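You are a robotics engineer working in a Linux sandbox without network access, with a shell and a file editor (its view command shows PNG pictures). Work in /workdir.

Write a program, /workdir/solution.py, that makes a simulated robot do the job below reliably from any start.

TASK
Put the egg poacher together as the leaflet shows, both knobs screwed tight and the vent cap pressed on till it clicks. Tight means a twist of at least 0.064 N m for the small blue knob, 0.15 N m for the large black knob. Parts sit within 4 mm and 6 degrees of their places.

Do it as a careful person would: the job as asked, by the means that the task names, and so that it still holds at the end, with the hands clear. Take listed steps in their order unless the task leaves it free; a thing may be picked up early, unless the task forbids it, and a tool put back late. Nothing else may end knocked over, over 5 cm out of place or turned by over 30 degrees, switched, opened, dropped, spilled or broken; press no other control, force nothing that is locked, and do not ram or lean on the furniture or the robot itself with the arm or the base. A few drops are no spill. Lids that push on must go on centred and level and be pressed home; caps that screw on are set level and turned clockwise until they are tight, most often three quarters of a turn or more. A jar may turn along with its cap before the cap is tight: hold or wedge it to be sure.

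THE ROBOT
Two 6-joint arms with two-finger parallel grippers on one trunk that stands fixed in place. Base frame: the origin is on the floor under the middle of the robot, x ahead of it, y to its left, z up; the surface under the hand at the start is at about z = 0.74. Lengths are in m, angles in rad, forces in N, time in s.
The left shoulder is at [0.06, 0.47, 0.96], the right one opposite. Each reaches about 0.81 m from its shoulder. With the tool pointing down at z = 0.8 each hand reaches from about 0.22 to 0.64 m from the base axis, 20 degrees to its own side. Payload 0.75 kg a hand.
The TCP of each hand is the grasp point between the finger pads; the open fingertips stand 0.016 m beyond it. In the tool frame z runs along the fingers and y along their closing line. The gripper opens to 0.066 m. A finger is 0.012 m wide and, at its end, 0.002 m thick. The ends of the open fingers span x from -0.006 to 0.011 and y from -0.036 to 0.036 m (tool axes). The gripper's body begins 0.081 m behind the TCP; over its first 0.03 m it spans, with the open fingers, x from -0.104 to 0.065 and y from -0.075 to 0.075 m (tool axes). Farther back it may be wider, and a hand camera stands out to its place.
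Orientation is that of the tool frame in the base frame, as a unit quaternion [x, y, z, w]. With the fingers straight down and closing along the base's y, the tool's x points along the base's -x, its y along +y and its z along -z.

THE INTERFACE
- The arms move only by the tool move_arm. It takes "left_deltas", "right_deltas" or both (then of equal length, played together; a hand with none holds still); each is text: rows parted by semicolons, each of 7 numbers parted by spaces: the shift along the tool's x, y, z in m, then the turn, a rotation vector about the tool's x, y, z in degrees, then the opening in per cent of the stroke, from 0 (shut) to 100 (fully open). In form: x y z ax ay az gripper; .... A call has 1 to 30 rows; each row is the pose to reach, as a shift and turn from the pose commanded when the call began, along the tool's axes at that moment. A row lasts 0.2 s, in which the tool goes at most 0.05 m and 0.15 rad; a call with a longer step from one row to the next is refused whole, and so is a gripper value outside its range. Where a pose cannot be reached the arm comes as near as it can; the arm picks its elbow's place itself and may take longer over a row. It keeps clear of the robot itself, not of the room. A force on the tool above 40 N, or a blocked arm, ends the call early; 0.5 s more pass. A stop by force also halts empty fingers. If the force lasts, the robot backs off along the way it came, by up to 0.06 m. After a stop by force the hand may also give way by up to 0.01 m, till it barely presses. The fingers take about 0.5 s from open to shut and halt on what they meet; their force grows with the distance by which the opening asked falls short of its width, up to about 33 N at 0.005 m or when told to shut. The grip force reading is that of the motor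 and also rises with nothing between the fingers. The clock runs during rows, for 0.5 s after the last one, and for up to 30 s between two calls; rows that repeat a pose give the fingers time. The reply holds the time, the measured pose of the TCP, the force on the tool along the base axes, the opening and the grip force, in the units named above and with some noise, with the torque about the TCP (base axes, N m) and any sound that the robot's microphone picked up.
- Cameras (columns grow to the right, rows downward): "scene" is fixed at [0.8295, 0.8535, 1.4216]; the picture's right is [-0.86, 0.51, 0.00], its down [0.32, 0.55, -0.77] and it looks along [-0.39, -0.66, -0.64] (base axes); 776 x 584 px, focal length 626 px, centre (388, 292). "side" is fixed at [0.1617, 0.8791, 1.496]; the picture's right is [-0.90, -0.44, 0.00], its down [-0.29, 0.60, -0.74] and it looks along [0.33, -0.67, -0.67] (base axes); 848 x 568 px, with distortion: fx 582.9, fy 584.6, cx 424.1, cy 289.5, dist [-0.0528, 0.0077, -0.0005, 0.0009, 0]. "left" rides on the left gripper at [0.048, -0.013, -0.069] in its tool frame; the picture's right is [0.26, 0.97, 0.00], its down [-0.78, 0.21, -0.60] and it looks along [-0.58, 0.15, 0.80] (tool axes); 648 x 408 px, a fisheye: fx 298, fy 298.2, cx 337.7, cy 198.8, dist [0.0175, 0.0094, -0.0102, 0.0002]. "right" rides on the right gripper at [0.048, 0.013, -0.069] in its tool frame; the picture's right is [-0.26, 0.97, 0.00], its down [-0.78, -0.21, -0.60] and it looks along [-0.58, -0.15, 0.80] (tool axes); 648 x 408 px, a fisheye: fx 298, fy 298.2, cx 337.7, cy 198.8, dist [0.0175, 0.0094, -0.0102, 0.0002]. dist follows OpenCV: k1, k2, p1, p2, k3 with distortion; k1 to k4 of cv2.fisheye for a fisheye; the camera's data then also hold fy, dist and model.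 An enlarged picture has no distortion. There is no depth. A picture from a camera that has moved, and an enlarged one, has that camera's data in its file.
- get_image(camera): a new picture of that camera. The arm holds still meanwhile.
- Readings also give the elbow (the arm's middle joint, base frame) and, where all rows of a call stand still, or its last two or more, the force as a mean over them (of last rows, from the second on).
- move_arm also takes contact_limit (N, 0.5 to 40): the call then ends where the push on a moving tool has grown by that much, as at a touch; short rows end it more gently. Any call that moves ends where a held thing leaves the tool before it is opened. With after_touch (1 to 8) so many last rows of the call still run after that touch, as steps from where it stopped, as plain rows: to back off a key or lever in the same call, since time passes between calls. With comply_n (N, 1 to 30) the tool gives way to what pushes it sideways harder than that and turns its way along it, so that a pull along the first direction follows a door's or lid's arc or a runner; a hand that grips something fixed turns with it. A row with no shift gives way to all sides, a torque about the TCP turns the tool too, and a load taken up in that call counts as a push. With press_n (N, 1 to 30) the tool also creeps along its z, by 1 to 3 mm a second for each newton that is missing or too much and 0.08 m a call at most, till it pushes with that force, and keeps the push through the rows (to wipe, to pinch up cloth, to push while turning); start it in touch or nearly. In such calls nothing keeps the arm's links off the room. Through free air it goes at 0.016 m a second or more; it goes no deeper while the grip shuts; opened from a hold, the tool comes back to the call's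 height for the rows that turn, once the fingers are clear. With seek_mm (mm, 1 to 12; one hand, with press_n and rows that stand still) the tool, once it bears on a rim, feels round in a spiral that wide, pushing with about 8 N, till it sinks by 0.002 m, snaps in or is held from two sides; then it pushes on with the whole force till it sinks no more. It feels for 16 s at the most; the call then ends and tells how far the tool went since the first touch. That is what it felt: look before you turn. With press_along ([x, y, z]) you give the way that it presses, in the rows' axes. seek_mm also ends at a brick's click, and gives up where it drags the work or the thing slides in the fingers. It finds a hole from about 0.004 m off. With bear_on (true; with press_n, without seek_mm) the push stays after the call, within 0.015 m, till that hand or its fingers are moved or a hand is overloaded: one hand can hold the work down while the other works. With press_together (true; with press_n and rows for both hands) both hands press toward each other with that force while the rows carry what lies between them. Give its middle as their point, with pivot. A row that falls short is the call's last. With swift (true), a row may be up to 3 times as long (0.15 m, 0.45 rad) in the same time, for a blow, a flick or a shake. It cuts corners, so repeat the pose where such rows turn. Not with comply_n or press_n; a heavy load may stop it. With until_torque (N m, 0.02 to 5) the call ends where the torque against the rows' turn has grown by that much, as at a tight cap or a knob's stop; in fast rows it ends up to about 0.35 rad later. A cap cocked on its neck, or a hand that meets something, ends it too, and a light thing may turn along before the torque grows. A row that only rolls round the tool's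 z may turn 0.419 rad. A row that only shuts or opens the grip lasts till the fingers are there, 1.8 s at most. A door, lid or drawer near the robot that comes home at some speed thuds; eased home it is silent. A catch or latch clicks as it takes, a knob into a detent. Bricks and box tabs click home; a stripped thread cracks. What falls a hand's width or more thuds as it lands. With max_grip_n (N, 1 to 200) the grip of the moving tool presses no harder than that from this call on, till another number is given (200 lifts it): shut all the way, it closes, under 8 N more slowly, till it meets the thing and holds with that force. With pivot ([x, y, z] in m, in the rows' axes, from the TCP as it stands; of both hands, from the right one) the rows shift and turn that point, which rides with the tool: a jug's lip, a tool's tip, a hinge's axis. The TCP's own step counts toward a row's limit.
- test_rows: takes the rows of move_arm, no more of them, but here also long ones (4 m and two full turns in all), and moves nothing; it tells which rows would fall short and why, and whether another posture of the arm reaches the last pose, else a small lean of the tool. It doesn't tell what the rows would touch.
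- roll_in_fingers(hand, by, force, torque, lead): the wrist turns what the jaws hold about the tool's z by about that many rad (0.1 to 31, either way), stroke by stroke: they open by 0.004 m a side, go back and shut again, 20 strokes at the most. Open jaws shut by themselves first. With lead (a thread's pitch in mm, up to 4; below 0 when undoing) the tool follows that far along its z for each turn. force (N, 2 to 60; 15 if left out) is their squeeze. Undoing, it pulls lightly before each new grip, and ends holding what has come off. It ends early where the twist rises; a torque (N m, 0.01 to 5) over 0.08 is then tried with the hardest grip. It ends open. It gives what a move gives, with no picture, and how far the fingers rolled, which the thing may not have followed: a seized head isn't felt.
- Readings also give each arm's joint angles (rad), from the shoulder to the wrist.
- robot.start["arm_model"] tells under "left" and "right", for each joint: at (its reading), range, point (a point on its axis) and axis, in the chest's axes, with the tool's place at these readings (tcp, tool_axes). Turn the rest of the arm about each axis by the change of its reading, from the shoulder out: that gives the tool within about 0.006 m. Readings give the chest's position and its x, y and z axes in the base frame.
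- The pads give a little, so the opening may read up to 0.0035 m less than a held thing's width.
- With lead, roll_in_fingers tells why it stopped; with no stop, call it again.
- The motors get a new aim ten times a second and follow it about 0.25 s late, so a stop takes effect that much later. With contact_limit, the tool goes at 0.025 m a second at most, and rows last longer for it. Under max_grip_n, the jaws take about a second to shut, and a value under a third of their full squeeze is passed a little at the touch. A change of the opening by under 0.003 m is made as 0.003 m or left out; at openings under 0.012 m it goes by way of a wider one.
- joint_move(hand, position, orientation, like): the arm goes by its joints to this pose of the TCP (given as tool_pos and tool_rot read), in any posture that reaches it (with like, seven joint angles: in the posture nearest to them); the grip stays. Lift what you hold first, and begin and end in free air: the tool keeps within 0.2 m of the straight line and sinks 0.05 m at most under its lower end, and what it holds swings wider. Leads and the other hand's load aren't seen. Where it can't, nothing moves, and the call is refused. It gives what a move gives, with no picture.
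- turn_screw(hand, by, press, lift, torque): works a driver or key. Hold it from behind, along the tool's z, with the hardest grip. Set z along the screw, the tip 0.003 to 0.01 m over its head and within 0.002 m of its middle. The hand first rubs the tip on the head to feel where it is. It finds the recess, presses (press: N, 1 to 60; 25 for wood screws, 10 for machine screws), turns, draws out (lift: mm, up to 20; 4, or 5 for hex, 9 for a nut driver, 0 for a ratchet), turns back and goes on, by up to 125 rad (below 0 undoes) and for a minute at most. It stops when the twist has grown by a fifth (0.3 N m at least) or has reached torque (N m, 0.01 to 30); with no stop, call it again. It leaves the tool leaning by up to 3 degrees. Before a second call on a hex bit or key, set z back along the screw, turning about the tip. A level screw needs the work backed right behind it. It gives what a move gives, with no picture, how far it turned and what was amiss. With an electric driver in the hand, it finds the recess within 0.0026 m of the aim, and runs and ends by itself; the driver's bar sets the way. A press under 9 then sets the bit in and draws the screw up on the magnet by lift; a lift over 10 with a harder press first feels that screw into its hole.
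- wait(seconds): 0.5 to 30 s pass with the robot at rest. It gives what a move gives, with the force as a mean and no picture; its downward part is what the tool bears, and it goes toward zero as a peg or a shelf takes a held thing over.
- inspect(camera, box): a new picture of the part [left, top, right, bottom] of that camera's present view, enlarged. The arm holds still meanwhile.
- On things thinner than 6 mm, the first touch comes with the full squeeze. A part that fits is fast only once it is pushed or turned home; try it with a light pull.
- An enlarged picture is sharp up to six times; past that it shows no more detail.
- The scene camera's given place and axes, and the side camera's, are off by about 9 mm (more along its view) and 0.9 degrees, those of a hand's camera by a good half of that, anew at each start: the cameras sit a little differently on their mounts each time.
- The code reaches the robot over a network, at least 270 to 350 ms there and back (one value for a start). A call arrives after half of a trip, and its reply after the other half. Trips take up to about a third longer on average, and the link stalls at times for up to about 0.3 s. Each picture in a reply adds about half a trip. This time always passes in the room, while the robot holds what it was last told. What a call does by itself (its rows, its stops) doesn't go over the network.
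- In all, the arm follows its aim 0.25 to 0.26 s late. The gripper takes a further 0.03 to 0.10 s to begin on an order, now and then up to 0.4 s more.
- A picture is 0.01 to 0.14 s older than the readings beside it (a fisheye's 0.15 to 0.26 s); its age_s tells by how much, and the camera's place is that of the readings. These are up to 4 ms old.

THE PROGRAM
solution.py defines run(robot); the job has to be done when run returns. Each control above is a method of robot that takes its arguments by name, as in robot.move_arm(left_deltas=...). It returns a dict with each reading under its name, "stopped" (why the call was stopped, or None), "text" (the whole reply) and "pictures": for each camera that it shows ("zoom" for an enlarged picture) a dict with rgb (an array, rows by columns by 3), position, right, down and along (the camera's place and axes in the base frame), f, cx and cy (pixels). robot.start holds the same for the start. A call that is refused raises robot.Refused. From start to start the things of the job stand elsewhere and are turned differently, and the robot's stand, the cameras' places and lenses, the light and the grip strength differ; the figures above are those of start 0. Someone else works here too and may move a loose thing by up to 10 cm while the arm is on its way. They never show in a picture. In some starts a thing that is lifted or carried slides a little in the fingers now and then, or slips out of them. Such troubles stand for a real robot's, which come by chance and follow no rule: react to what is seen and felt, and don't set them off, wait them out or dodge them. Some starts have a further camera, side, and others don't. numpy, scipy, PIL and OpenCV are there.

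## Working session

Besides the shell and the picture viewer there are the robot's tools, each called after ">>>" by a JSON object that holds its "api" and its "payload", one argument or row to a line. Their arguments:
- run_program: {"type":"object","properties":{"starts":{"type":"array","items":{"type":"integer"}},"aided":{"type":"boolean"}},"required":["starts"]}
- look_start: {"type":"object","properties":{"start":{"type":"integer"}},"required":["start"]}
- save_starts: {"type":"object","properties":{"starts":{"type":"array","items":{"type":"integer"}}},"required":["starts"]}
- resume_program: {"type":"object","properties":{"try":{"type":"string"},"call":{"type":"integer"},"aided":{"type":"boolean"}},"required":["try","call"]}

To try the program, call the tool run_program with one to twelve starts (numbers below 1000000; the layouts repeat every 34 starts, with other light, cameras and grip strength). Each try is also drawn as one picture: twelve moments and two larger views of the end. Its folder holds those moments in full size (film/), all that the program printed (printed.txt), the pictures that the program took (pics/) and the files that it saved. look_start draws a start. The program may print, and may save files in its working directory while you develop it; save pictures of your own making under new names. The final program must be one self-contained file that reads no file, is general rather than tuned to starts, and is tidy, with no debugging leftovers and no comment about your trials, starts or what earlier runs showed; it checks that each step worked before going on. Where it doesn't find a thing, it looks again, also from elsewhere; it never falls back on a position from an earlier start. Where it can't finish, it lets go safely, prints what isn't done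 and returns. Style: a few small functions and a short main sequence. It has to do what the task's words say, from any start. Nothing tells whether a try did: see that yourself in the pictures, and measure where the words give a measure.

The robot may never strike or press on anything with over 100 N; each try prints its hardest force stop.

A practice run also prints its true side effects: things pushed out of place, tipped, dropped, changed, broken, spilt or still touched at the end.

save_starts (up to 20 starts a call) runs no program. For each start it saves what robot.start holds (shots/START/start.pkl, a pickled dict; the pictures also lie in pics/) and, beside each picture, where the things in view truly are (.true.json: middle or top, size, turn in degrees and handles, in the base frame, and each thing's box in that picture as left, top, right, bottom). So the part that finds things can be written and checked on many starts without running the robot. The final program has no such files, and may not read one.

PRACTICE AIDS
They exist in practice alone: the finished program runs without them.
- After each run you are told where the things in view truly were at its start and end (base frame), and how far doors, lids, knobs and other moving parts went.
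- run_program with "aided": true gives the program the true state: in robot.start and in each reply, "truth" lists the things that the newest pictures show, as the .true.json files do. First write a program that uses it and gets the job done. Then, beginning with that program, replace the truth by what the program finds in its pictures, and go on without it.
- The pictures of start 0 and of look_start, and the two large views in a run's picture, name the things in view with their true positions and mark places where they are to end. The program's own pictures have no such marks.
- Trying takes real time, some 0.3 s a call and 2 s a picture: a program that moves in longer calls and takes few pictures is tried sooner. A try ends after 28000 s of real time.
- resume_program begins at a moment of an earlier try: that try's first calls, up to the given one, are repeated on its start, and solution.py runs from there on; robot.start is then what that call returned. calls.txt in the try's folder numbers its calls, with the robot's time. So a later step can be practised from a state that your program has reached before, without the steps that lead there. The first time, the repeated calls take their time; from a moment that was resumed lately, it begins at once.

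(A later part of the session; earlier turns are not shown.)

```bash
cd /workdir; cat src/c_arm.py src/d_bench.py
```

```text
# ---------------------------------------------------------------- arms

JOINTS = [0, 1, 3, 4, 5, 6]
ROLL = 2.85
STIFFNESS = np.array([250, 250, 250, 100, 145, 25])
ERROR_SIZE = np.array([15, 25, 35, 50, 50, 40, 0.7, 0.3, 0.5, 6, 6, 6, 2, 2, 3]) * 1e-3


class Arm:
    """One arm with its hand camera.

    `error` holds what the readings don't tell: six joint offsets, the camera's
    offset on its mount and a shift of the base. Poses are true poses throughout.
    """

    def __init__(self, robot, name):
        self.robot, self.name, start = robot, name, robot.start
        model, picture = start["arm_model"][name], start["pictures"][name]
        self.zero, self.limits = np.array(model["at"])[JOINTS], np.array(model["range"])[JOINTS]
        self.pivots = np.array(model["point"])[JOINTS] + start["chest position"]
        self.axes = np.array(model["axis"])[JOINTS]
        self.axes /= norm(self.axes)[:, None]
        self.shoulder = self.pivots[1]
        self.rest = frame(np.add(model["tcp"], start["chest position"]), rot(rotvec(np.transpose(model["tool_axes"]))))
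        self.stated_mount = self.mount = inverse(self.rest) @ camera_pose(picture)
        self.q, self.command, self.sag = self.zero.copy(), self.zero.copy(), np.zeros(6)
        self.reading, self.asked = start, STROKE
        self.load, self.held = None, np.eye(4)
        self.clockwise = np.eye(6)[5] * np.sign(self.axes[5] @ self.rest[:3, 2])
        self.white = table_colour(picture["rgb"])
        self.error, self.sightings, self.landmarks, self.mount_match = np.zeros(15), [], {}, 0
        at_tool = np.c_[self.chain(self.q)[1][:3], np.zeros((3, 9))] / (6 * MM)
        self.prior = np.diag(ERROR_SIZE ** -2.0) + at_tool.T @ at_tool
        self.error_spread = np.linalg.inv(self.prior)
        self.calibrate_mount(picture)

    def read(self, key):
        return np.array(self.reading[f"{self.name}_{key}"])

    # -- kinematics

    def chain(self, q):
        """The tool pose and its Jacobian at these joint angles."""
        motion, axes, pivots = np.eye(4), [], []
        for axis, pivot, angle in zip(self.axes, self.pivots, q - self.zero):
            axes.append(motion[:3, :3] @ axis)
            pivots.append(apply(motion, pivot))
            turn = rot(axis * angle)
            motion = motion @ frame(pivot - turn @ pivot, turn)
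        pose = motion @ self.rest
        return pose, np.hstack([np.cross(axes, pose[:3, 3] - pivots), axes]).T

    def true_chain(self, q):
        pose, jacobian = self.chain(q + self.error[:6])
        pose[:3, 3] += self.error[12:]
        return pose, jacobian

    @property
    def tool(self):
        return self.true_chain(self.q)[0]

    def play(self, q):
        """How far each joint's command can go to and fro before friction lets the joint follow."""
        reach = norm(self.chain(q)[0][:2, 3] - self.shoulder[:2])
        return np.array([4, 82 * reach, 14, 5, 8, 5]) * 1e-3

    def solve(self, goal, q=None, spare=0.2):
        """Joint angles for a tool pose, or None where it is out of reach with so much bend to spare."""
        if norm(backed(goal, 0.2)[:3, 3] - self.shoulder) > 0.62:
            return None
        if q is None:
            swing = -bearing(goal[:3, 3] - self.shoulder)
            q = np.array([swing, 0.7, 1.3, 0, 1.1, wrap(swing + bearing(-goal[:3, 0]))])
        for _ in range(20):
            pose, jacobian = self.true_chain(q)
            miss = twist_between(pose, goal)
            if abs(miss).max() < 1e-5:
                q = np.r_[q[:5], np.clip(wrap(q[5]), -3, 3)]
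                inside = (q > self.limits[:, 0] + 0.03) & (q < self.limits[:, 1] - 0.03)
                return q if inside.all() and q[2] > 0.1 + spare and q[4] > 0.05 + spare / 2 else None
            step = np.linalg.solve(jacobian.T @ jacobian + 1e-7 * np.eye(6), jacobian.T @ miss)
            q = q + step * min(1, 0.4 / abs(step).max())
        return None

    def solve_all(self, goals):
        """Joint angles for all these poses, or None unless there is room for corrections at each."""
        joints = []
        for goal in goals:
            joints.append(self.solve(goal))
            if joints[-1] is None or abs(joints[-1][5]) > ROLL:
                return None
        return np.array(joints)

    def must_solve(self, goal, q=None):
        q = self.solve(goal, q, spare=0)
        if q is None:
            raise Failure(f"a pose is out of the {self.name} arm's reach")
        return q

    def leaning(self, point, yaw, lean):
        """The tool pose at a point: camera looking toward `yaw`, fingers leaning away from the shoulder."""
        across = np.cross(heading(bearing(point - self.shoulder)), UP)
        return frame(point, rot(across * lean) @ rot(yaw * UP) @ DOWN)

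    def reaching(self, point, yaw):
        """The most upright reachable pose at a point."""
        for lean in np.arange(0, 55, 3) * DEG:
            pose = self.leaning(point, yaw, lean)
            if self.solve(pose) is not None:
                return pose
        raise Failure(f"a place is out of the {self.name} arm's reach")

    # -- motion

    def send(self, commands, opening=None, **options):
        """Play joint commands as rows and take in the reply."""
        self.asked = self.asked if opening is None else opening
        origin = inverse(self.chain(self.command)[0])
        poses = [origin @ self.chain(command)[0] for command in commands]
        rows = [np.r_[pose[:3, 3], rotvec(pose[:3, :3]) / DEG, 100 * self.asked / STROKE] for pose in poses]
        steps = np.array([twist_between(a, b) for a, b in zip([np.eye(4)] + poses, poses)])
        if norm(steps[:, :3]).max() > 0.048 or norm(steps[:, 3:]).max() > 0.145:
            options["swift"] = True
        options[f"{self.name}_deltas"] = ";".join(" ".join(f"{value:.5f}" for value in row) for row in rows)
        try:
            reply = self.robot.move_arm(**options)
        except self.robot.Refused as refusal:
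            raise Failure(f"a move was refused ({refusal})") from refusal
        self.command = commands[-1].copy()
        self.take_in(reply)

    def take_in(self, reply):
        self.reading = reply
        q = self.read("joint angles")[JOINTS]
        pose, jacobian = self.chain(q)
        gain = np.linalg.solve(jacobian[:3] @ jacobian[:3].T + 0.03 * np.eye(3), jacobian[:3]).T
        self.q = q + gain @ (self.read("tool_pos") - pose[:3, 3])
        if reply["stopped"] or "out of reach" in reply["text"]:
            self.command = self.q.copy()

    def follow(self, path, opening=None, free=True):
        """Run a joint path, leading each joint by its play; in free air, learn the sag from the result."""
        for first in range(0, len(path), 30):
            rows = path[first:first + 30]
            half, before, commands = self.play(rows[-1]) / 2, self.q, []
            lead = np.clip(self.command - self.q - self.sag, -half, half)
            for previous, q in zip([self.q] + rows, rows):
                lead = np.where(abs(q - previous) > 3e-4, np.sign(q - previous) * half, lead)
                commands.append(q + self.sag + lead)
            self.send(commands, opening)
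            if self.reading["stopped"]:
                raise Failure(f"the {self.name} arm was stopped: {self.reading['stopped']}")
            if free:
                lag = self.command - self.q
                sliding = (abs(self.q - before) > 2e-3) & (abs(lead) >= half)
                self.sag = np.where(sliding, lag - lead, np.clip(self.sag, lag - half, lag + half))

    def move(self, *goals, opening=None, speed=1.0):
        """Go through these tool poses in straight lines, more gently with a load."""
        shift, turn = np.multiply((0.032, 0.09) if self.load else (0.045, 0.25), speed)
        path = [self.q]
        for goal in goals:
            start, end = path[-1], self.must_solve(goal)
            origin, jacobian = self.true_chain(start)
            swing = max(abs(end - start).max(), norm(jacobian[3:] @ (end - start)))
            size = max(norm(goal[:3, 3] - origin[:3, 3]) / shift, swing / turn)
            for t in np.linspace(0, 1, int(size + 2.5) + 1)[1:]:
                share = t * t * (2.5 - 1.5 * t) if size > 2 else t * (2 - t)
                q = start + share * (end - start)
                on_line = frame(origin[:3, 3] + share * (goal[:3, 3] - origin[:3, 3]), self.true_chain(q)[0][:3, :3])
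                exact = self.solve(on_line, q)
                path.append(q if exact is None else exact)
        self.follow(path[1:], opening)

    def raised(self, pose, height):
        """The pose lifted to this height, and drawn in toward the shoulder if need be."""
        pose = lifted(pose, max(0, height - pose[2, 3]))
        inward = -heading(bearing(pose[:3, 3] - self.shoulder))
        for distance in np.cumsum(np.arange(30)) * MM:
            drawn = frame(pose[:3, 3] + distance * inward, pose[:3, :3])
            if self.solve(drawn) is not None:
                return drawn
        return pose

    def travel(self, goal, height=TABLE + 0.17, opening=None):
        """Go to a pose by way of a safe height."""
        far = norm(goal[:2, 3] - self.tool[:2, 3]) > 0.01
        ends = [self.raised(pose, height) for pose in (self.tool, goal) if far and pose[2, 3] < height - 0.01]
        self.move(*ends, goal, opening=opening)

    def trim(self, goal, free=True):
        """A short, exact move that leaves elbow and forearm still where they are nearly right."""
        q = self.must_solve(goal, self.q)
        still = [j for j in (2, 3) if abs(q[j] - self.q[j]) < 0.016]
        q[still] = self.q[still]
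        pose, jacobian = self.true_chain(q)
        q[[0, 1, 4, 5]] += np.linalg.solve(jacobian[[0, 1, 2, 5]][:, [0, 1, 4, 5]], twist_between(pose, goal)[[0, 1, 2, 5]])
        self.follow([self.q + share * (q - self.q) for share in (0.6, 0.9, 1, 1)], free=free)

    def settle(self, goal, tolerance=MM):
        for _ in range(4):
            miss = twist_between(self.tool, goal)
            if norm(miss[:3] * [1, 1, 0.5]) < tolerance and norm(miss[3:]) < 1.5 * DEG:
                break
            self.trim(goal)

    def grip(self, opening):
        self.send([self.command], opening)
        return float(self.read("opening"))

    def glide(self, change, rows, **options):
        """Change the joint command evenly; True if it ran without a stop."""
        self.send([self.command + change * share for share in np.linspace(0, 1, rows + 1)[1:]], **options)
        return not self.reading["stopped"]

    def bear(self, newtons):
        """Make the soft arm press straight down with about this force; with none, its joints rest where they are."""
        push = self.true_chain(self.q)[1][2] * -newtons / STIFFNESS
        push[1] += np.sign(push[1]) * self.play(self.q)[1] / 2
        self.glide(self.q + self.sag + push - self.command, 2 + int(newtons / 5))

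    def stir(self, width):
        """Feel round in a widening spiral, by waist and wrist alone, and come back to its middle."""
        spiral = heading(np.linspace(0, 7 * np.pi, 29))[:, :2] * np.linspace(0.4 * width, width, 29)[:, None]
        changes = np.zeros((30, 6))
        changes[:29, [0, 4]] = np.linalg.solve(self.true_chain(self.q)[1][:2, [0, 4]], spiral.T).T
        self.send(self.command + changes + np.sign(np.diff(changes, axis=0, prepend=0)) * self.play(self.q) / 2)

    # -- camera and calibration

    def camera(self, q):
        """The true camera pose and its Jacobian with respect to `error`."""
        tool, jacobian = self.true_chain(q)
        pose = tool @ nudged(np.eye(4), self.error[6:12]) @ self.mount
        at_tool = np.hstack([jacobian, np.kron(np.eye(2), tool[:3, :3]), np.eye(6, 3)])
        return pose, shift_matrix(pose[:3, 3] - tool[:3, 3]) @ at_tool

    def look(self):
        picture = self.robot.get_image(camera=self.name)["pictures"][self.name]
        if self.mount_match < 0.7 and not self.load:
            self.calibrate_mount(picture)
        return self.view_of(picture)

    def view_of(self, picture):
        pose, jacobian = self.chain(self.q)
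        self.q = self.q + np.linalg.solve(jacobian, twist_between(pose, camera_pose(picture) @ inverse(self.stated_mount)))
        view = View(picture, self.white)
        view.q, view.opening = self.q, float(self.read("opening"))
        self.place_view(view)
        for side in (-1, 1):
            corners = [finger_corners(view.opening, side, length) for length in (*np.arange(0, 0.09, 0.01), 0.11)]
            view.hide(apply(self.tool, np.vstack(corners)), 3)
        return view

    def place_view(self, view):
        view.camera, jacobian = self.camera(view.q)
        view.spread = jacobian @ self.error_spread @ jacobian.T + np.diag([MM] * 3 + [0.004] * 3) ** 2

    def calibrate_mount(self, picture):
        """Find the camera's true place on the hand from the fingers' silhouette."""
        guess = inverse(self.stated_mount)
        shift = shift_matrix(guess[:3, 3])
        spread = shift @ np.diag([3.5 * MM, 3.5 * MM, 7 * MM, 0.008, 0.008, 0.008]) ** 2 @ shift.T
        edges = finger_edges(float(self.read("opening")))
        fit = fit_edges(View(picture, self.white), lambda _: edges, guess, spread, 45)
        if fit.match > self.mount_match:
            self.mount, self.mount_match = inverse(fit.pose), fit.match

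    def note(self, view, fit, landmark, height):
        """Keep the sighting of a level part at a known height."""
        spread = fit.spread[:5, :5] * 4 + np.diag([1.2 * MM, 1.2 * MM, 0.8 * MM, 0.004, 0.004]) ** 2
        self.sightings.append((view.q, inverse(view.camera) @ fit.pose, np.linalg.inv(spread), landmark, height))

    def calibrate(self):
        """Estimate `error` anew from all the sightings."""
        places = {}
        for _ in range(6):
            terms = []
            for q, seen, weight, mark, z in self.sightings:
                camera, jacobian = self.camera(q)
                pose = camera @ seen
                miss = np.r_[pose[:3, 3] - [*places.setdefault(mark, pose[:2, 3]), z], np.cross(UP, pose[:3, 2])[:2]]
                terms.append((mark, miss, (shift_matrix(pose[:3, 3] - camera[:3, 3]) @ jacobian)[:5], weight))
            marks = list(places)
            normal = np.eye(15 + 2 * len(marks))
            normal[:15, :15] = self.prior
            pull = np.r_[-self.prior @ self.error, np.zeros(2 * len(marks))]
            for mark, miss, jacobian, weight in terms:
                full = np.c_[jacobian, -np.kron([other == mark for other in marks], np.eye(5, 2))]
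                weight = weight / (1 + miss @ weight @ miss / 15)
                normal += full.T @ weight @ full
                pull -= full.T @ weight @ miss
            step = np.linalg.solve(normal, pull)
            self.error = self.error + step[:15]
            places = {mark: places[mark] + shift for mark, shift in zip(marks, step[15:].reshape(-1, 2))}
        self.error_spread, self.landmarks = np.linalg.inv(normal)[:15, :15], places


def camera_pose(picture):
    return frame(picture["position"], rot(rotvec(np.transpose([picture[key] for key in ("right", "down", "along")]))))


def table_colour(rgb):
    colours = cv2.blur(rgb, (5, 5))[::4, ::4].reshape(-1, 3).astype(np.float32) + 1
    warmth = np.log(colours[:, 0] / colours[:, 2])
    bluish = (warmth < np.percentile(warmth, 25)) & (colours[:, 1] > 60)
    near = abs(warmth - np.median(warmth[bluish]) - 0.02) < 0.07
    return np.median(colours[near & (colours[:, 1] > 60)], 0)


# ---------------------------------------------------------------- the things on the table

SURVEY = ((0.33, 0.36, 0), (0.28, 0.10, 0), (0.44, 0.15, -20), (0.50, 0.30, -70),
          (0.54, 0.30, 20), (0.45, 0.35, 90), (0.52, 0.50, 20))
PARKING = (0.33, 0.45, 0)


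@dataclass(eq=False)
class Thing:
    """A part as last seen. `moves` counts its moves, for it is a landmark only while it stays put."""
    part: Part
    pose: np.ndarray
    level: float = TABLE
    votes: np.ndarray = 0.0
    moves: int = 0
    fitted: bool = False

    @property
    def xy(self):
        return self.pose[:2, 3]

    @property
    def yaw(self):
        return bearing(self.pose[:, 0])

    @property
    def landmark(self):
        return self.part.name, self.moves

    @property
    def footprint(self):
        """Upright cylinders (x, y, radius, top) that enclose it."""
        top = self.level + self.part.height * MM
        handle = [[*apply(self.pose, np.array([r * MM, 0, 0]))[:2], 0.016, top] for r in range(115, 240, 15)]
        return np.array([[*self.xy, self.part.radius, top]] + handle * (self.part is PAN))

    def moved_to(self, xy, level, yaw):
        """Expect it at a new place, and turned about like this."""
        self.pose, self.level, self.moves = upright(xy, level, yaw), level, self.moves + 1
        self.votes = 0.02 * np.cos(YAWS - yaw) ** 15 - 0.25 * (abs(wrap(YAWS - yaw)) > 30 * DEG)

    def vote(self, view):
        """Let a view have its say on which way the thing is turned."""
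        if self.part.period:
            nearness = min(1, 0.25 / norm(self.pose[:3, 3] - view.camera[:3, 3]))
            self.votes = self.votes + yaw_votes(view, self.part, self.pose[:3, 3]) * nearness ** 2
            if self.votes.max() > 0.06:
                self.pose = upright(self.xy, self.pose[2, 3], elected(self.votes))

    def update(self, view, fit):
        self.pose = upright(fit.xy, fit.pose[2, 3], self.yaw)
        self.vote(view)
        if self.part is CARRIER and abs(wrap(fit.yaw - self.yaw, CARRIER.period)) < 3 * DEG:
            self.pose = upright(fit.xy, fit.pose[2, 3], fit.yaw)


def gap(cylinders, others):
    """The least free distance between two sets of footprints."""
    return (norm(cylinders[:, None, :2] - others[:, :2]) - cylinders[:, 2:3] - others[:, 2]).min()


def swept(cylinders, shift):
    """The footprints that these pass through on a straight shift."""
    return np.vstack([cylinders + np.r_[share * shift, 0, 0] for share in np.linspace(0, 1, 21)])


class Bench:
    """Both arms and all the parts."""

    def __init__(self, robot):
        self.left, self.right = self.arms = Arm(robot, "left"), Arm(robot, "right")
        self.things, self.busy = [], None
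        self.places, self.room, self.reserved = np.zeros((0, 2)), np.zeros(0), np.zeros((0, 4))

    def __getitem__(self, part):
        return next(thing for thing in self.things if thing.part is part)

    @property
    def stack(self):
        return [thing for thing in self.things if thing.fitted]

    def footprints(self, *spared):
        return np.vstack([thing.footprint for thing in self.things if thing not in spared])

    def use(self, arm):
        """Park the other arm, so that this one has the table to itself."""
        if self.busy not in (None, arm):
            self.busy.travel(overlook(self.busy, *PARKING), opening=STROKE)
        self.busy = arm
        return arm


def overlook(arm, x, y, yaw):
    side = np.sign(arm.shoulder[1])
    return frame([x, side * y, TABLE + 0.26], rot(side * yaw * DEG * UP) @ rot([0, 10 * DEG, 0]) @ DOWN)


def sweep(bench, arm, turn):
    """Pictures of this arm's half of the table."""
    views = []
    for x, y, yaw in SURVEY:
        bench.use(arm).travel(overlook(arm, x, y, yaw + turn), opening=STROKE)
        views.append(arm.look())
    return views


def calibrate_on(arm, views):
    for _ in range(2):
        arm.sightings = []
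        for view in views:
            for part, fit in find_large(view).items():
                arm.note(view, fit, (part.name, 0), TABLE)
        arm.calibrate()
        for view in views:
            arm.place_view(view)


def identify(views, parts, known=()):
    """Things for these parts, at the places that most views agree on and that nothing else claims."""
    claims, things = [], []
    for part in set(parts):
        seen = [(view, fit) for view in views for fit in find(view, part)]
        for _, first in seen:
            near = [(view, fit) for view, fit in seen if norm(fit.xy - first.xy) < 0.025]
            claims.append((sum(fit.quality for _, fit in near), part, near))
    for _, part, near in sorted(claims, key=lambda claim: -claim[0]):
        thing = Thing(part, np.eye(4))
        for view, fit in sorted(near, key=lambda pair: pair[1].quality):
            thing.update(view, fit)
        wanted = sum(other.part is part for other in things) < parts.count(part)
        if wanted and all(gap(thing.footprint[:1], other.footprint) > -0.02 for other in (*known, *things)):
            things.append(thing)
    return things


def map_table(views, things):
    """Places on the table and how far each lies from its edge or from anything unknown."""
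    grid = np.stack(np.broadcast_arrays(*np.ix_(*(np.arange(*span, 0.01) for span in AREA.T)), TABLE), -1)
    table = sum(bare_table(view, grid) for view in views) > 0
    for x, y, radius, _ in np.vstack([thing.footprint for thing in things]):
        table |= norm(grid[..., :2] - [x, y]) < radius + 0.02
    table = cv2.morphologyEx(np.pad(table.astype(np.uint8), 3), cv2.MORPH_CLOSE, np.ones((3, 3)))
    room = cv2.distanceTransform(table, cv2.DIST_L2, 5)[3:-3, 3:-3] * 0.01
    return grid[..., :2].reshape(-1, 2), room.ravel()


def survey(bench):
    """Calibrate both arms and find every part, looking from new stations until none is missing."""
    parts = [part for part in LARGE + SMALL for _ in range(part.count)]
    views = {arm: [] for arm in bench.arms}
    for turn in (0, 30, -30):
        for arm in bench.arms:
            views[arm] += sweep(bench, arm, turn)
            calibrate_on(arm, views[arm])
        bench.things = identify(sum(views.values(), []), parts)
        if len(bench.things) == len(parts):
            bench.places, bench.room = map_table(sum(views.values(), []), bench.things)
            return
    raise Failure("not all the parts are in sight")


def sight(bench, arm, thing, view, slack):
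    """Update a thing from a view in which it stands within `slack` of where it was; False if it doesn't show."""
    part = thing.part
    if slack < 0.01:
        fits = [fit_part(view, part, upright(thing.xy, thing.level, thing.yaw), slack)]
        fits = [fit for fit in fits if fit.match > 0.2 and fit.shown > 0.15]
    else:
        alike = [other.xy for other in bench.things
                 if other is not thing and other.part.colour is part.colour and not (other.fitted and thing.fitted)]
        fits = find(view, part, thing.xy + np.array([[-slack], [slack]]), thing.level, bare=not thing.fitted)
        fits = [fit for fit in fits if all(norm(fit.xy - xy) > max(part.radius, 0.025) for xy in alike)]
    if not fits:
        return False
    fit = max(fits, key=lambda fit: fit.match - norm(fit.xy - thing.xy))
    if norm(fit.xy - thing.xy) > 0.02:
        thing.moved_to(fit.xy, thing.level, thing.yaw)
    if part in LARGE and fit.match > 0.4:
        seen = inverse(view.camera) @ fit.pose
        arm.note(view, fit, thing.landmark, thing.level)
        arm.calibrate()
        arm.place_view(view)
        fit.pose = view.camera @ seen
    thing.update(view, fit)
    return True


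def must_see(bench, arm, thing, view, slack):
    yaw = thing.yaw
    if not sight(bench, arm, thing, view, slack) or abs(wrap(thing.yaw - yaw, thing.part.period or 1e-9)) > 25 * DEG:
        raise Failure(f"the {thing.part.name} is not as it was")


def shift_stack(bench, shift, spared=None):
    for thing in bench.stack:
        if thing is not spared:
            thing.pose = frame(thing.pose[:3, 3] + np.r_[shift, 0], thing.pose[:3, :3])


def sight_stack(bench, arm, view, slack):
    """Update all that is fitted from the pan's rim, or from the lid's once that covers it; False if it doesn't show."""
    top = bench[LID] if bench[LID].fitted else bench[PAN]
    before = top.xy
    seen = sight(bench, arm, top, view, slack)
    shift_stack(bench, top.xy - before, spared=top)
    return seen


def inspect_stack(bench, arm, turn=0):
    """Find the pan anew from above, looking along its handle or swung round by `turn` degrees."""
    pan = bench[PAN]
    yaw = pan.yaw + turn * DEG
    point = np.r_[pan.xy, TABLE + 0.23] - 0.05 * heading(yaw)
    bench.use(arm).travel(arm.raised(arm.reaching(point, yaw), 0), TABLE + 0.21, STROKE)
    view = arm.look()
    if not (sight_stack(bench, arm, view, 6 * MM) or sight_stack(bench, arm, view, 0.13)):
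        raise Failure("the pan is not where it was")
    if bench[LID].fitted:
        pan.vote(view)
    return view


def look_at(bench, arm, thing, turn):
    """A view of a thing from above, with the camera swung round it by `turn` degrees."""
    yaw = bearing(thing.pose[:3, 3] - arm.shoulder) + turn * DEG
    point = np.r_[thing.xy, thing.level + (0.17 if thing.part in LARGE else 0.13)] - 0.02 * heading(yaw)
    bench.use(arm).travel(arm.raised(arm.leaning(point, yaw, 0), 0), max(point[2], TABLE + 0.17), STROKE)
    return arm.look()


def search(bench, thing):
    """Find a loose thing anew: from three sides near where it was, then all over the table."""
    arm = min(bench.arms, key=lambda arm: norm(thing.xy - arm.shoulder[:2]))
    if sum(sight(bench, arm, thing, look_at(bench, arm, thing, turn), 0.13) for turn in (0, 70, -70)):
        return
    views = [view for arm in bench.arms for view in sweep(bench, arm, 15)]
    found = identify(views, [thing.part], [other for other in bench.things if other is not thing])
    if not found:
        raise Failure(f"the {thing.part.name} is nowhere in sight")
    thing.moved_to(found[0].xy, TABLE, found[0].yaw)
```

```bash
cd /workdir; cat src/e_handling.py src/f_task.py src/g_run.py
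```

```text
# ---------------------------------------------------------------- handling

GRIPS = {  # part: height of the grip, width between the pads (mm), pads' offset from the roll axis
    CARRIER: (9, 16, 3), LID: (52.5, 14, 3), CUP: (42, 4, 3), COLLAR: (6, 50, 3),
    BLUE_KNOB: (12, 24, 0), BLACK_KNOB: (19, 36, 0), CAP: (10, 18, 2)}
PAD = 10.8 * MM
BODY = np.array([[x, y, -81] for x in (-30, 30) for y in (-75, -40, 40, 75)]
                + [[x, y, z] for x, z in ((-104, -81), (-65, -81), (65, -62), (40, -62)) for y in (-30, 0, 30)]) * MM


def gape(part):
    return min(STROKE, (GRIPS[part][1] + 20) * MM)


def pinches(thing, outward, by_rim):
    """Points at which the pads can meet on a thing, each with the direction of the squeeze."""
    origin, height = thing.pose[:3, 3], GRIPS[thing.part][0] * MM
    if by_rim:
        sides = [heading(outward + turn) for turn in np.arange(135, 226, 15) * DEG]
        return [(origin + (30.5 * side + 23 * UP) * MM, side * np.cos(15 * DEG) - UP * np.sin(15 * DEG))
                for side in sides if side @ thing.pose[:3, 0] < 0.6]
    if thing.part is CUP:
        return [(origin + 31.5 * MM * thing.pose[:3, 0] + height * UP, thing.pose[:3, 0])]
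    return [(origin + height * UP, heading(outward + turn)) for turn in np.arange(0, 180, 15) * DEG]


def grips(arm, thing, lean, by_rim):
    """Tool poses whose fingers lean outward by this angle, each with the pose that the squeeze gives the thing.

    Only a cup may be tipped by the squeeze, and only away from the table.
    """
    for point, squeeze in pinches(thing, bearing(thing.xy - arm.shoulder[:2]), by_rim):
        for side in (-1, 1):
            tool = arm.leaning(point + 4 * MM * np.sin(lean) * UP, bearing(squeeze) - side * np.pi / 2, lean)
            tip = np.cross(squeeze, side * tool[:3, 1])
            squeezed = frame(point, rot(tip)) @ frame(-point) @ thing.pose
            if norm(tip) < 3 * DEG or (thing.part is CUP and squeezed[2, 3] > thing.pose[2, 3] - 2 * MM):
                yield tool @ frame([-GRIPS[thing.part][2] * MM, 0, -PAD]), squeezed


def clearance(bench, tool, thing):
    """How far the open hand stays from the furniture and from the things other than this one."""
    fingers = [finger_corners(gape(thing.part), side, length) for side in (-1, 1) for length in np.arange(0, 0.08, 0.015)]
    points = apply(tool, np.vstack(fingers + [BODY]))
    x, y, radius, top = bench.footprints(thing).T
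    beside = norm(points[:, None, :2] - np.c_[x, y]) - radius
    body = points[-len(BODY):]
    leaflet = 0.72 + 0.3 * (body[:, 2] - TABLE) - body[:, 0] + np.maximum(0, abs(body[:, 1] - 0.2) - 0.33)
    platform = np.maximum(points[:, 0] - 0.195, points[:, 2] - TABLE - 0.05)
    return min(np.maximum(beside, points[:, 2:] - top).min(), body[:, 2].min() - TABLE, leaflet.min(), platform.min())


def reaches(arm, tool):
    """Joint angles at a tool pose if the arm also has room to come and go there, else None."""
    joints = arm.solve_all([tool, backed(tool, 0.03), lifted(tool, 0.01)])
    return None if joints is None or joints[:, 4].min() < 0.28 or abs(joints[:, 3]).max() > 1 else joints[0]


def best_grip(bench, arms, thing, most_lean, suits=None, by_rim=False):
    """The most upright clear grip that reaches a thing and suits its seat, or None.

    A grip is an arm, its tool's pose in the thing's frame and the held thing's pose in the tool's.
    """
    for lean in np.arange(0, most_lean + 1, 4) * DEG:
        for arm in arms:
            options = []
            for tool, squeezed in grips(arm, thing, lean, by_rim):
                q = reaches(arm, tool)
                free = 0 if q is None else 1 if thing.level > TABLE + 0.01 else clearance(bench, tool, thing)
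                if free > 6 * MM:
                    merit = min(free, 0.02) / 0.01 - abs(q[5]) - abs(q[3]) + min(q[2], 0.7)
                    options.append((merit, inverse(thing.pose) @ tool, inverse(tool) @ squeezed))
            for _, grip, held in sorted(options, key=lambda option: -option[0]):
                if suits is None or suits(arm, held):
                    return arm, grip, held
    return None


def pick(bench, thing, choose):
    """Steer the fingers round a thing and lift it a little. choose(arms) gives an arm and a grip."""
    part, choice = thing.part, choose(bench.arms)
    if choice is None:
        raise Failure(f"no grip reaches the {part.name}")
    arm, grip, _ = choice
    above = arm.raised(backed(thing.pose @ grip, 0.05), thing.level + (0.17 if part in LARGE else 0.13))
    bench.use(arm).travel(above, opening=STROKE)
    must_see(bench, arm, thing, arm.look(), 0.03 if thing.level < TABLE + 0.01 else 6 * MM)
    choice = choose([arm])
    if choice is None:
        raise Failure(f"the {part.name} is out of reach now")
    _, grip, held = choice
    arm.travel(arm.raised(backed(thing.pose @ grip, 0.045), 0), above[2, 3])
    must_see(bench, arm, thing, arm.look(), 5 * MM)
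    arm.move(backed(thing.pose @ grip, 0.02), opening=gape(part))
    sight(bench, arm, thing, arm.look(), 2 * MM)
    arm.trim(backed(thing.pose @ grip, 0.008))
    arm.settle(thing.pose @ grip)
    arm.load, arm.held = thing, inverse(arm.tool) @ thing.pose @ grip @ held
    arm.held[1, 3] = held[1, 3]
    close_on(arm, part)
    clear = arm.raised(lifted(arm.tool, 0.02), 0)
    for _ in range(3):
        if arm.tool[2, 3] < clear[2, 3] - 8 * MM:
            arm.move(clear)
    measure_load(arm, arm.look())
    return arm


def check_grip(arm, part):
    if arm.read("opening") < (GRIPS[part][1] * 0.8 - 2) * MM:
        raise Failure(f"the {part.name} is not in the hand")


def close_on(arm, part):
    arm.grip(0)
    check_grip(arm, part)


def measure_load(arm, view):
    """Measure anew how the load lies in the hand, allowing for a slide, and blank it out of the view."""
    part, guess = arm.load.part, arm.tool @ arm.held
    check_grip(arm, part)
    pads = apply(arm.tool, PAD * UP)
    to_part = shift_matrix(guess[:3, 3] - pads) @ np.kron(np.eye(2), arm.tool[:3, :3])
    sizes = [2.5 * MM, 0.8 * MM, 2.5 * MM] + ([0.01, 0.01, 0.03] if part is LID else [0.03, 0.12, 0.05])
    spread = to_part @ np.diag(sizes) ** 2 @ to_part.T
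    fits = [fit_edges(view, lambda pose: outline(part, view, pose), guess, spread * k * k, 18 * k) for k in (1, 2, 3)]
    fit = max(zip(fits, (1, 0.85, 0.75)), key=lambda pair: pair[0].match * pair[1])[0]
    if fit.match > 0.3 and part is not LID:
        arm.held = inverse(arm.tool) @ fit.pose
    view.hide_part(part, arm.tool @ arm.held)
    return view


def holding_at(arm, pose):
    """The tool pose that puts the load at this pose."""
    return pose @ inverse(arm.held)


def carry(bench, arm, pose):
    """Take the load to a pose, just high enough to clear what lies on the way."""
    now, part = arm.tool @ arm.held, arm.load.part
    way = swept(np.array([[*now[:2, 3], max(part.radius, 0.04), 0]]), (pose - now)[:2, 3])
    tops = [cylinder[3] for cylinder in bench.footprints(arm.load) if gap(way, cylinder[None]) < 0.02]
    arm.travel(arm.raised(holding_at(arm, pose), 0), max(tops + [TABLE]) + 0.035 + arm.tool[2, 3] - now[2, 3])


def height_over(arm, pose):
    return (arm.tool @ arm.held - pose)[2, 3]


def descend(arm, pose):
    """Lower the load in short steps until it is at this pose or rests on something."""
    height = height_over(arm, pose)
    while height > -MM and height_over(arm, pose) < height + 3.5 * MM:
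        height = max(height - 5 * MM, -1.5 * MM)
        arm.trim(holding_at(arm, lifted(pose, height)), free=False)


def release(arm):
    """Take the strain out of the arm, so that it doesn't spring, and open: a little from a cup, wide from the rest."""
    width = arm.read("opening")
    arm.bear(0)
    arm.grip(min(STROKE, width + (11 if width < 8 * MM else 26) * MM))


def withdraw(arm):
    arm.move(arm.raised(backed(arm.tool, 0.025), 0), arm.raised(backed(arm.tool, 0.05), 0))


def let_go(arm, level):
    """Leave the load where it rests."""
    pose = arm.tool @ arm.held
    arm.load.moved_to(pose[:2, 3], level, bearing(pose[:, 0]))
    release(arm)
    arm.load = None
    withdraw(arm)


def free_place(bench, arm):
    """The nearest clear place on the table where the load can be set down and taken again upright."""
    thing, places = arm.load, bench.places
    others = np.vstack([bench.footprints(thing), bench.reserved])
    free = np.minimum(bench.room, (norm(places[:, None] - others[:, :2]) - others[:, 2]).min(1)) - thing.part.radius
    reach = norm(places - arm.shoulder[:2]) + 0.03 * (thing.part is CUP)
    cost = norm(places - thing.xy) + 4 * np.maximum(0, 0.04 - free) + 6 * np.maximum(0, reach - 0.55)
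    fingers = holding_at(arm, upright((0, 0), 0))[:3, 2]
    lean = np.arccos(min(1, -fingers[2]))
    usable = (free > 0.012) & (reach > 0.3 + 0.46 * lean) & (reach < 0.68)
    for xy in places[usable][np.argsort(cost[usable])][:300]:
        for outward in (bearing(thing.xy - arm.shoulder[:2]) - thing.yaw, bearing(fingers)):
            pose = upright(xy, TABLE, bearing(xy - arm.shoulder[:2]) - outward)
            tool = holding_at(arm, pose)
            if clearance(bench, tool, thing) > 0.012 and reaches(arm, tool) is not None:
                return pose
    return upright(thing.xy, thing.level, thing.yaw)


def put_down(bench, arm):
    pose = free_place(bench, arm)
    carry(bench, arm, lifted(pose, 0.025))
    measure_load(arm, arm.look())
    arm.settle(arm.raised(holding_at(arm, lifted(pose, 0.008)), 0), 3 * MM)
    descend(arm, upright((arm.tool @ arm.held)[:2, 3], pose[2, 3], bearing(pose[:, 0])))
    let_go(arm, pose[2, 3])


def set_aside(bench, thing):
    """Move a thing to a free place within upright reach, with a leaning hand if it lies far off."""
    def choose(arms):
        return (best_grip(bench, arms, thing, 32)
                or best_grip(bench, arms, thing, 44, by_rim=thing.part is CUP))

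    put_down(bench, pick(bench, thing, choose))


# ---------------------------------------------------------------- the pan

WORK = np.array([0.32, 0.03])


def hook(arm, centre, pull):
    """The tool pose with open fingers against the inside of the pan's wall, on the side of the pull."""
    tip = np.r_[centre + 80 * MM * pull, TABLE + 0.036]
    pose = arm.reaching(tip + 0.016 * UP, bearing(-pull))
    return frame(tip - 0.016 * pose[:3, 2], pose[:3, :3])


def in_the_way(bench, pan):
    """The things that the pan would run into on its way to the work place."""
    bench.reserved = swept(pan.footprint, WORK - pan.xy)
    blocking = []
    for thing in bench.things:
        own = pan.footprint[:1 if thing.part is LID else None]
        closest = gap(thing.footprint, swept(own, WORK - pan.xy))
        if thing is not pan and closest < min(0.012, gap(thing.footprint, own) - 0.003):
            blocking.append(thing)
    return sorted(blocking, key=lambda thing: thing.part.radius)


def drag_pan(bench, pan):
    """Hook the fingers into the pan and draw it to the work place."""
    pull = (WORK - pan.xy) / norm(WORK - pan.xy)
    arm = min(bench.arms, key=lambda arm: max(norm(xy + 0.08 * pull - arm.shoulder[:2]) for xy in (pan.xy, WORK)))
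    bench.use(arm).travel(arm.raised(hook(arm, pan.xy, pull), TABLE + 0.19), opening=STROKE)
    must_see(bench, arm, pan, arm.look(), 0.03)
    pull = (WORK - pan.xy) / norm(WORK - pan.xy)
    start = hook(arm, pan.xy - 0.012 * pull, pull)
    arm.move(arm.raised(lifted(start, 0.045), 0), start, opening=0.03)
    arm.move(hook(arm, WORK - min(0.01, norm(WORK - pan.xy)) * pull, pull), speed=0.3)
    arm.trim(hook(arm, WORK, pull), free=False)
    end = hook(arm, WORK - 0.012 * pull, pull)
    arm.move(end, arm.raised(end, TABLE + 0.08))
    arm.move(arm.raised(end, TABLE + 0.19), opening=STROKE)
    pan.moved_to(WORK, TABLE, pan.yaw)
    must_see(bench, arm, pan, arm.look(), 0.06)


def bring_pan(bench, pan):
    """Clear the way and bring the pan to where both hands can work upright."""
    for _ in range(4):
        if norm(WORK - pan.xy) < 8 * MM:
            pan.fitted = True
            return
        for thing in in_the_way(bench, pan):
            persist(bench, thing, set_aside)
        drag_pan(bench, pan)
    raise Failure("the pan doesn't come to the work place")


# ---------------------------------------------------------------- assembly

SEATS = {  # part: what it sits on, its foot's distance from that one's axis and its height on it, its way in (mm)
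    CARRIER: (PAN, 0, 46, 16), BLUE_KNOB: (CARRIER, 0, 14.5, 8), CUP: (CARRIER, 56, -23.5, 26),
    LID: (PAN, 0, 56, 6), COLLAR: (LID, 0, 46, 16), BLACK_KNOB: (LID, 0, 54, 8), CAP: (LID, 56, 48.5, 8)}
TWISTS = {BLUE_KNOB: 0.064, BLACK_KNOB: 0.15}
MOST_LEAN = {CARRIER: 20, LID: 20, CUP: 32}
TRIES = 5


def seats(bench, part):
    """The poses that the part may end in, in the frame of what it sits on."""
    base, radius, height, _ = SEATS[part]
    if part is CUP:
        poses = [upright(heading(turn) * radius * MM, height * MM, turn) for turn in np.arange(45, 360, 90) * DEG]
        taken = np.array([thing.xy for thing in bench.stack])
        return [pose for pose in poses if norm(taken - (bench[base].pose @ pose)[:2, 3]).min() > 0.03]
    lead = 2 * DEG  # for its knob may take it along a little
    return [upright((radius * MM, 0), height * MM, turn + lead) for turn in np.arange(0, 6.28, part.period or 10 * DEG)]


def tipped(arm, pose, lean):
    """A pose leaning a little toward the shoulder, which lengthens the arm's reach."""
    return nudged(pose, np.r_[0, 0, 0, np.cross(heading(bearing(pose[:3, 3] - arm.shoulder)), UP) * lean])


def best_seat(bench, arm, part, held):
    """The seat that suits a part held like this best, in the frame of what it sits on; None if none is in reach."""
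    base, options = bench[SEATS[part][0]].pose, []
    for seat in seats(bench, part):
        for lean in np.array([0, 3, 6] if part is CUP else [0]) * DEG:
            pose = tipped(arm, base @ seat, lean)
            tool = pose @ inverse(held)
            joints = arm.solve_all([tool, lifted(tool, (SEATS[part][3] + 5) * MM)])
            if joints is not None and tool[2, 2] < -np.cos(22 * DEG):
                roll = joints[0] @ arm.clockwise
                cost = (-norm(pose[:2, 3] - bench.right.shoulder[:2]) if part is CUP else
                        tool[:3, 0] @ -base[:3, 0] if part is CAP else abs(roll + ROLL) if part in TWISTS else abs(roll))
                options.append((cost, len(options), inverse(base) @ pose))
                break
    return min(options)[2] if options else None


def fetch(bench, thing):
    """Take a thing in a grip that also reaches its seat; first bring it nearer if there is no such grip."""
    def choose(arms):
        return best_grip(bench, arms, thing, MOST_LEAN.get(thing.part, 0),
                         lambda arm, held: best_seat(bench, arm, thing.part, held) is not None)

    for _ in range(3):
        choice = choose(bench.arms)
        if choice:
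            break
        set_aside(bench, thing)
    if choice and thing.part in LARGE:
        for turn in (90, 0):
            inspect_stack(bench, choice[0], turn)
    elif choice and choice[0] is not bench.busy:
        inspect_stack(bench, choice[0])
    return pick(bench, thing, choose)


def sight_base(bench, arm, part, view):
    """Update what a part sits on, and with it all that is fitted; False if none of it shows."""
    base = bench[SEATS[part][0]]
    for thing in bench.stack:
        if thing.part in SMALL and SEATS[thing.part][0] is base.part:
            view.hide_part(thing.part, thing.pose)
    seen = sight_stack(bench, arm, view, 3 * MM)
    if base.part is CARRIER:
        base.vote(view)
        seen |= sight(bench, arm, base, view, 2 * MM)
    return seen


def offer(bench, arm):
    """Hold the load just above the way in to its seat, steered by the camera; returns the seat's pose."""
    part = arm.load.part
    base, way_in = bench[SEATS[part][0]], SEATS[part][3] * MM
    seat = best_seat(bench, arm, part, arm.held)
    if seat is None:
        raise Failure(f"the seat of the {part.name} is out of reach")
    seen = part in LARGE
    if seen:
        shift_stack(bench, arm.landmarks.get(base.landmark, base.xy) - base.xy)
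    carry(bench, arm, lifted(base.pose @ seat, way_in + 0.025))
    for height in (0.008, 0.003):
        view = measure_load(arm, arm.look())
        seen |= part in SMALL and sight_base(bench, arm, part, view)
        arm.settle(holding_at(arm, lifted(base.pose @ seat, way_in + height)), 0.7 * MM)
    if not seen:
        raise Failure(f"the {base.part.name} doesn't show")
    return base.pose @ seat


def sink(arm, newtons):
    """Bear down until the hand sinks no more."""
    for _ in range(5):
        before = arm.tool[2, 3]
        arm.bear(newtons)
        if arm.tool[2, 3] > before - 1.5 * MM:
            return


def lower(arm, seat):
    """Lower the load into its seat, feeling round for the way in where it catches or might."""
    descend(arm, seat)
    sure = arm.load.part in (CARRIER, CUP, COLLAR)
    for width in (4 * MM, 6 * MM, 8 * MM, 0):
        if sure and height_over(arm, seat) < 3 * MM:
            return
        if width:
            sink(arm, 4)
            arm.stir(width)
            sink(arm, 4)
        sure = True
    raise Failure(f"the {arm.load.part.name} doesn't go in")


def start_thread(arm, seat):
    """Set a knob on its stud and give it a first turn."""
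    lower(arm, lifted(seat, 6.5 * MM))
    arm.bear(10)
    arm.glide(arm.clockwise * (ROLL - arm.q @ arm.clockwise), 30, until_torque=0.1)


def press_on(arm, seat):
    """Set the cap on its stub and press ever harder until it clicks."""
    lower(arm, lifted(seat, 4 * MM))
    for newtons in range(10, 61, 5):
        arm.bear(newtons)
        if "click" in arm.reading["text"]:
            return
    raise Failure("the vent cap doesn't click")


def check_seated(bench, arm, thing):
    """Look from above whether a thing sits in its place."""
    part = thing.part
    arm.move(arm.raised(arm.tool, max(thing.level + 0.11, TABLE + 0.2)), opening=STROKE)
    view = arm.look()
    must_see(bench, arm, thing, view, 3 * MM)
    if not sight_base(bench, arm, part, view):
        raise Failure(f"the place of the {part.name} doesn't show")
    base = bench[SEATS[part][0]]
    if min(norm((base.pose @ seat)[:2, 3] - thing.xy) for seat in seats(bench, part)) > 4.5 * MM:
        raise Failure(f"the {part.name} doesn't sit in its place")


def stirred_up(bench):
    for thing in bench.stack:
        thing.moved_to(thing.xy, thing.level, thing.yaw)


def install(bench, thing):
    arm = fetch(bench, thing)
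    seat = offer(bench, arm)
    (start_thread if thing.part in TWISTS else press_on if thing.part is CAP else lower)(arm, seat)
    flats = bearing(arm.tool[:, 0])
    let_go(arm, seat[2, 3])
    stirred_up(bench)
    if thing.part in TWISTS:
        thing.moved_to(thing.xy, thing.level, flats)
    else:
        check_seated(bench, arm, thing)
    thing.fitted = True


# ---------------------------------------------------------------- the knobs

def knob_grip(arm, knob):
    """The upright tool pose on a knob's flats with the most room to turn clockwise; None if there is none."""
    height = knob.level + (GRIPS[knob.part][0] + 1) * MM + PAD
    tools = [upright(knob.xy, height, knob.yaw + turn) @ frame(0, DOWN) for turn in np.arange(0, 360, 90) * DEG]
    tools = [tool for tool in tools if arm.solve_all([tool]) is not None]
    return min(tools, key=lambda tool: arm.solve(tool) @ arm.clockwise, default=None)


def approach_knob(bench, knob):
    """Bring an open hand over a knob on its stud."""
    arm = next((arm for arm in (bench.busy, *bench.arms) if knob_grip(arm, knob) is not None), None)
    if arm is None:
        raise Failure(f"the {knob.part.name} is out of reach")
    if arm is not bench.busy:
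        inspect_stack(bench, arm)
    arm.travel(arm.raised(lifted(knob_grip(arm, knob), 0.045), 0), opening=STROKE)
    view = arm.look()
    must_see(bench, arm, knob, view, 4 * MM)
    if sight_base(bench, arm, knob.part, view):
        knob.moved_to(bench[SEATS[knob.part][0]].xy, knob.level, knob.yaw)
    return arm


def turn_knob(bench, knob, angle, newtons, **options):
    """Take a knob, turn it clockwise while bearing on it, and open again; True if nothing stopped it."""
    arm = bench.busy
    tool = knob_grip(arm, knob)
    if tool is None:
        raise Failure(f"the {knob.part.name} is out of reach")
    arm.move(tool)
    arm.settle(tool, 1.5 * MM)
    close_on(arm, knob.part)
    arm.bear(newtons)
    free = arm.glide(arm.clockwise * min(angle, ROLL - arm.q @ arm.clockwise), 30, **options)
    release(arm)
    shift_stack(bench, arm.tool[:2, 3] - knob.xy)
    knob.moved_to(knob.xy, knob.level, bearing(arm.tool[:, 0]))
    return free


def screw_tight(bench, knob):
    """Run a knob down and tighten it, bearing on it so that the work doesn't turn along."""
    arm = approach_knob(bench, knob)
    for _ in range(16):
        running = turn_knob(bench, knob, 6, 12, until_torque=0.07)
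        if not running and not turn_knob(bench, knob, 1.2, 20, until_torque=TWISTS[knob.part] + 0.17):
            withdraw(arm)
            stirred_up(bench)
            return
    raise Failure(f"the {knob.part.name} doesn't get tight")


def square_up(bench, knob):
    """Where a knob has taken its part along, turn that on by the tight knob until it lines up with the handle."""
    base = bench[SEATS[knob.part][0]]
    for _ in range(6):
        base.votes = 0.0
        for turn in (30, -30):
            sight_base(bench, bench.busy, knob.part, inspect_stack(bench, bench.busy, turn))
        error = wrap(base.yaw - bench[PAN].yaw, base.part.period)
        if abs(error) < 3.5 * DEG:
            return
        arm = approach_knob(bench, knob)
        before = knob.yaw
        turn_knob(bench, knob, error % base.part.period, 0)
        base.moved_to(base.xy, base.level, base.yaw + knob.yaw - before)
        withdraw(arm)
        stirred_up(bench)
    raise Failure(f"the {base.part.name} doesn't line up with the handle")


# ---------------------------------------------------------------- the job

def free_hand(bench):
    """Set down what the busy hand still holds and raise the open hand."""
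    arm = bench.busy
    if arm.load and arm.read("opening") > 1.5 * MM:
        put_down(bench, arm)
    elif arm.asked == 0:
        release(arm)
    arm.load = None
    arm.move(arm.raised(arm.tool, TABLE + 0.2))


def persist(bench, thing, step):
    """Try a step on a thing several times; after a failure free the hand and find the thing anew."""
    for attempt in range(TRIES):
        try:
            if attempt:
                free_hand(bench)
                inspect_stack(bench, bench.busy) if thing.fitted else search(bench, thing)
            return step(bench, thing)
        except Failure as trouble:
            print(f"Trying again, as {trouble}.")
    raise Failure(f"the {thing.part.name} could not be handled")


def in_order(bench, parts):
    return [thing for part in parts
            for thing in sorted(bench.things, key=lambda thing: norm(thing.xy - bench.left.shoulder[:2])) if thing.part is part]


def assemble(bench, thing):
    persist(bench, thing, install)
    if thing.part in TWISTS:
        persist(bench, thing, screw_tight)
        persist(bench, thing, square_up)


def run(robot):
    bench = Bench(robot)
    try:
        survey(bench)
        persist(bench, bench[PAN], bring_pan)
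        for thing in in_order(bench, SEATS):
            assemble(bench, thing)
        print("The egg poacher is put together.")
    except Failure as trouble:
        missing = [thing.part.name for thing in bench.things if not thing.fitted]
        print(f"Not done, as {trouble}. Not fitted: {', '.join(missing) or 'nothing'}.")
    try:
        free_hand(bench)
        bench.use(None)
    except Failure as trouble:
        print(f"The hand is not clear, as {trouble}.")
```

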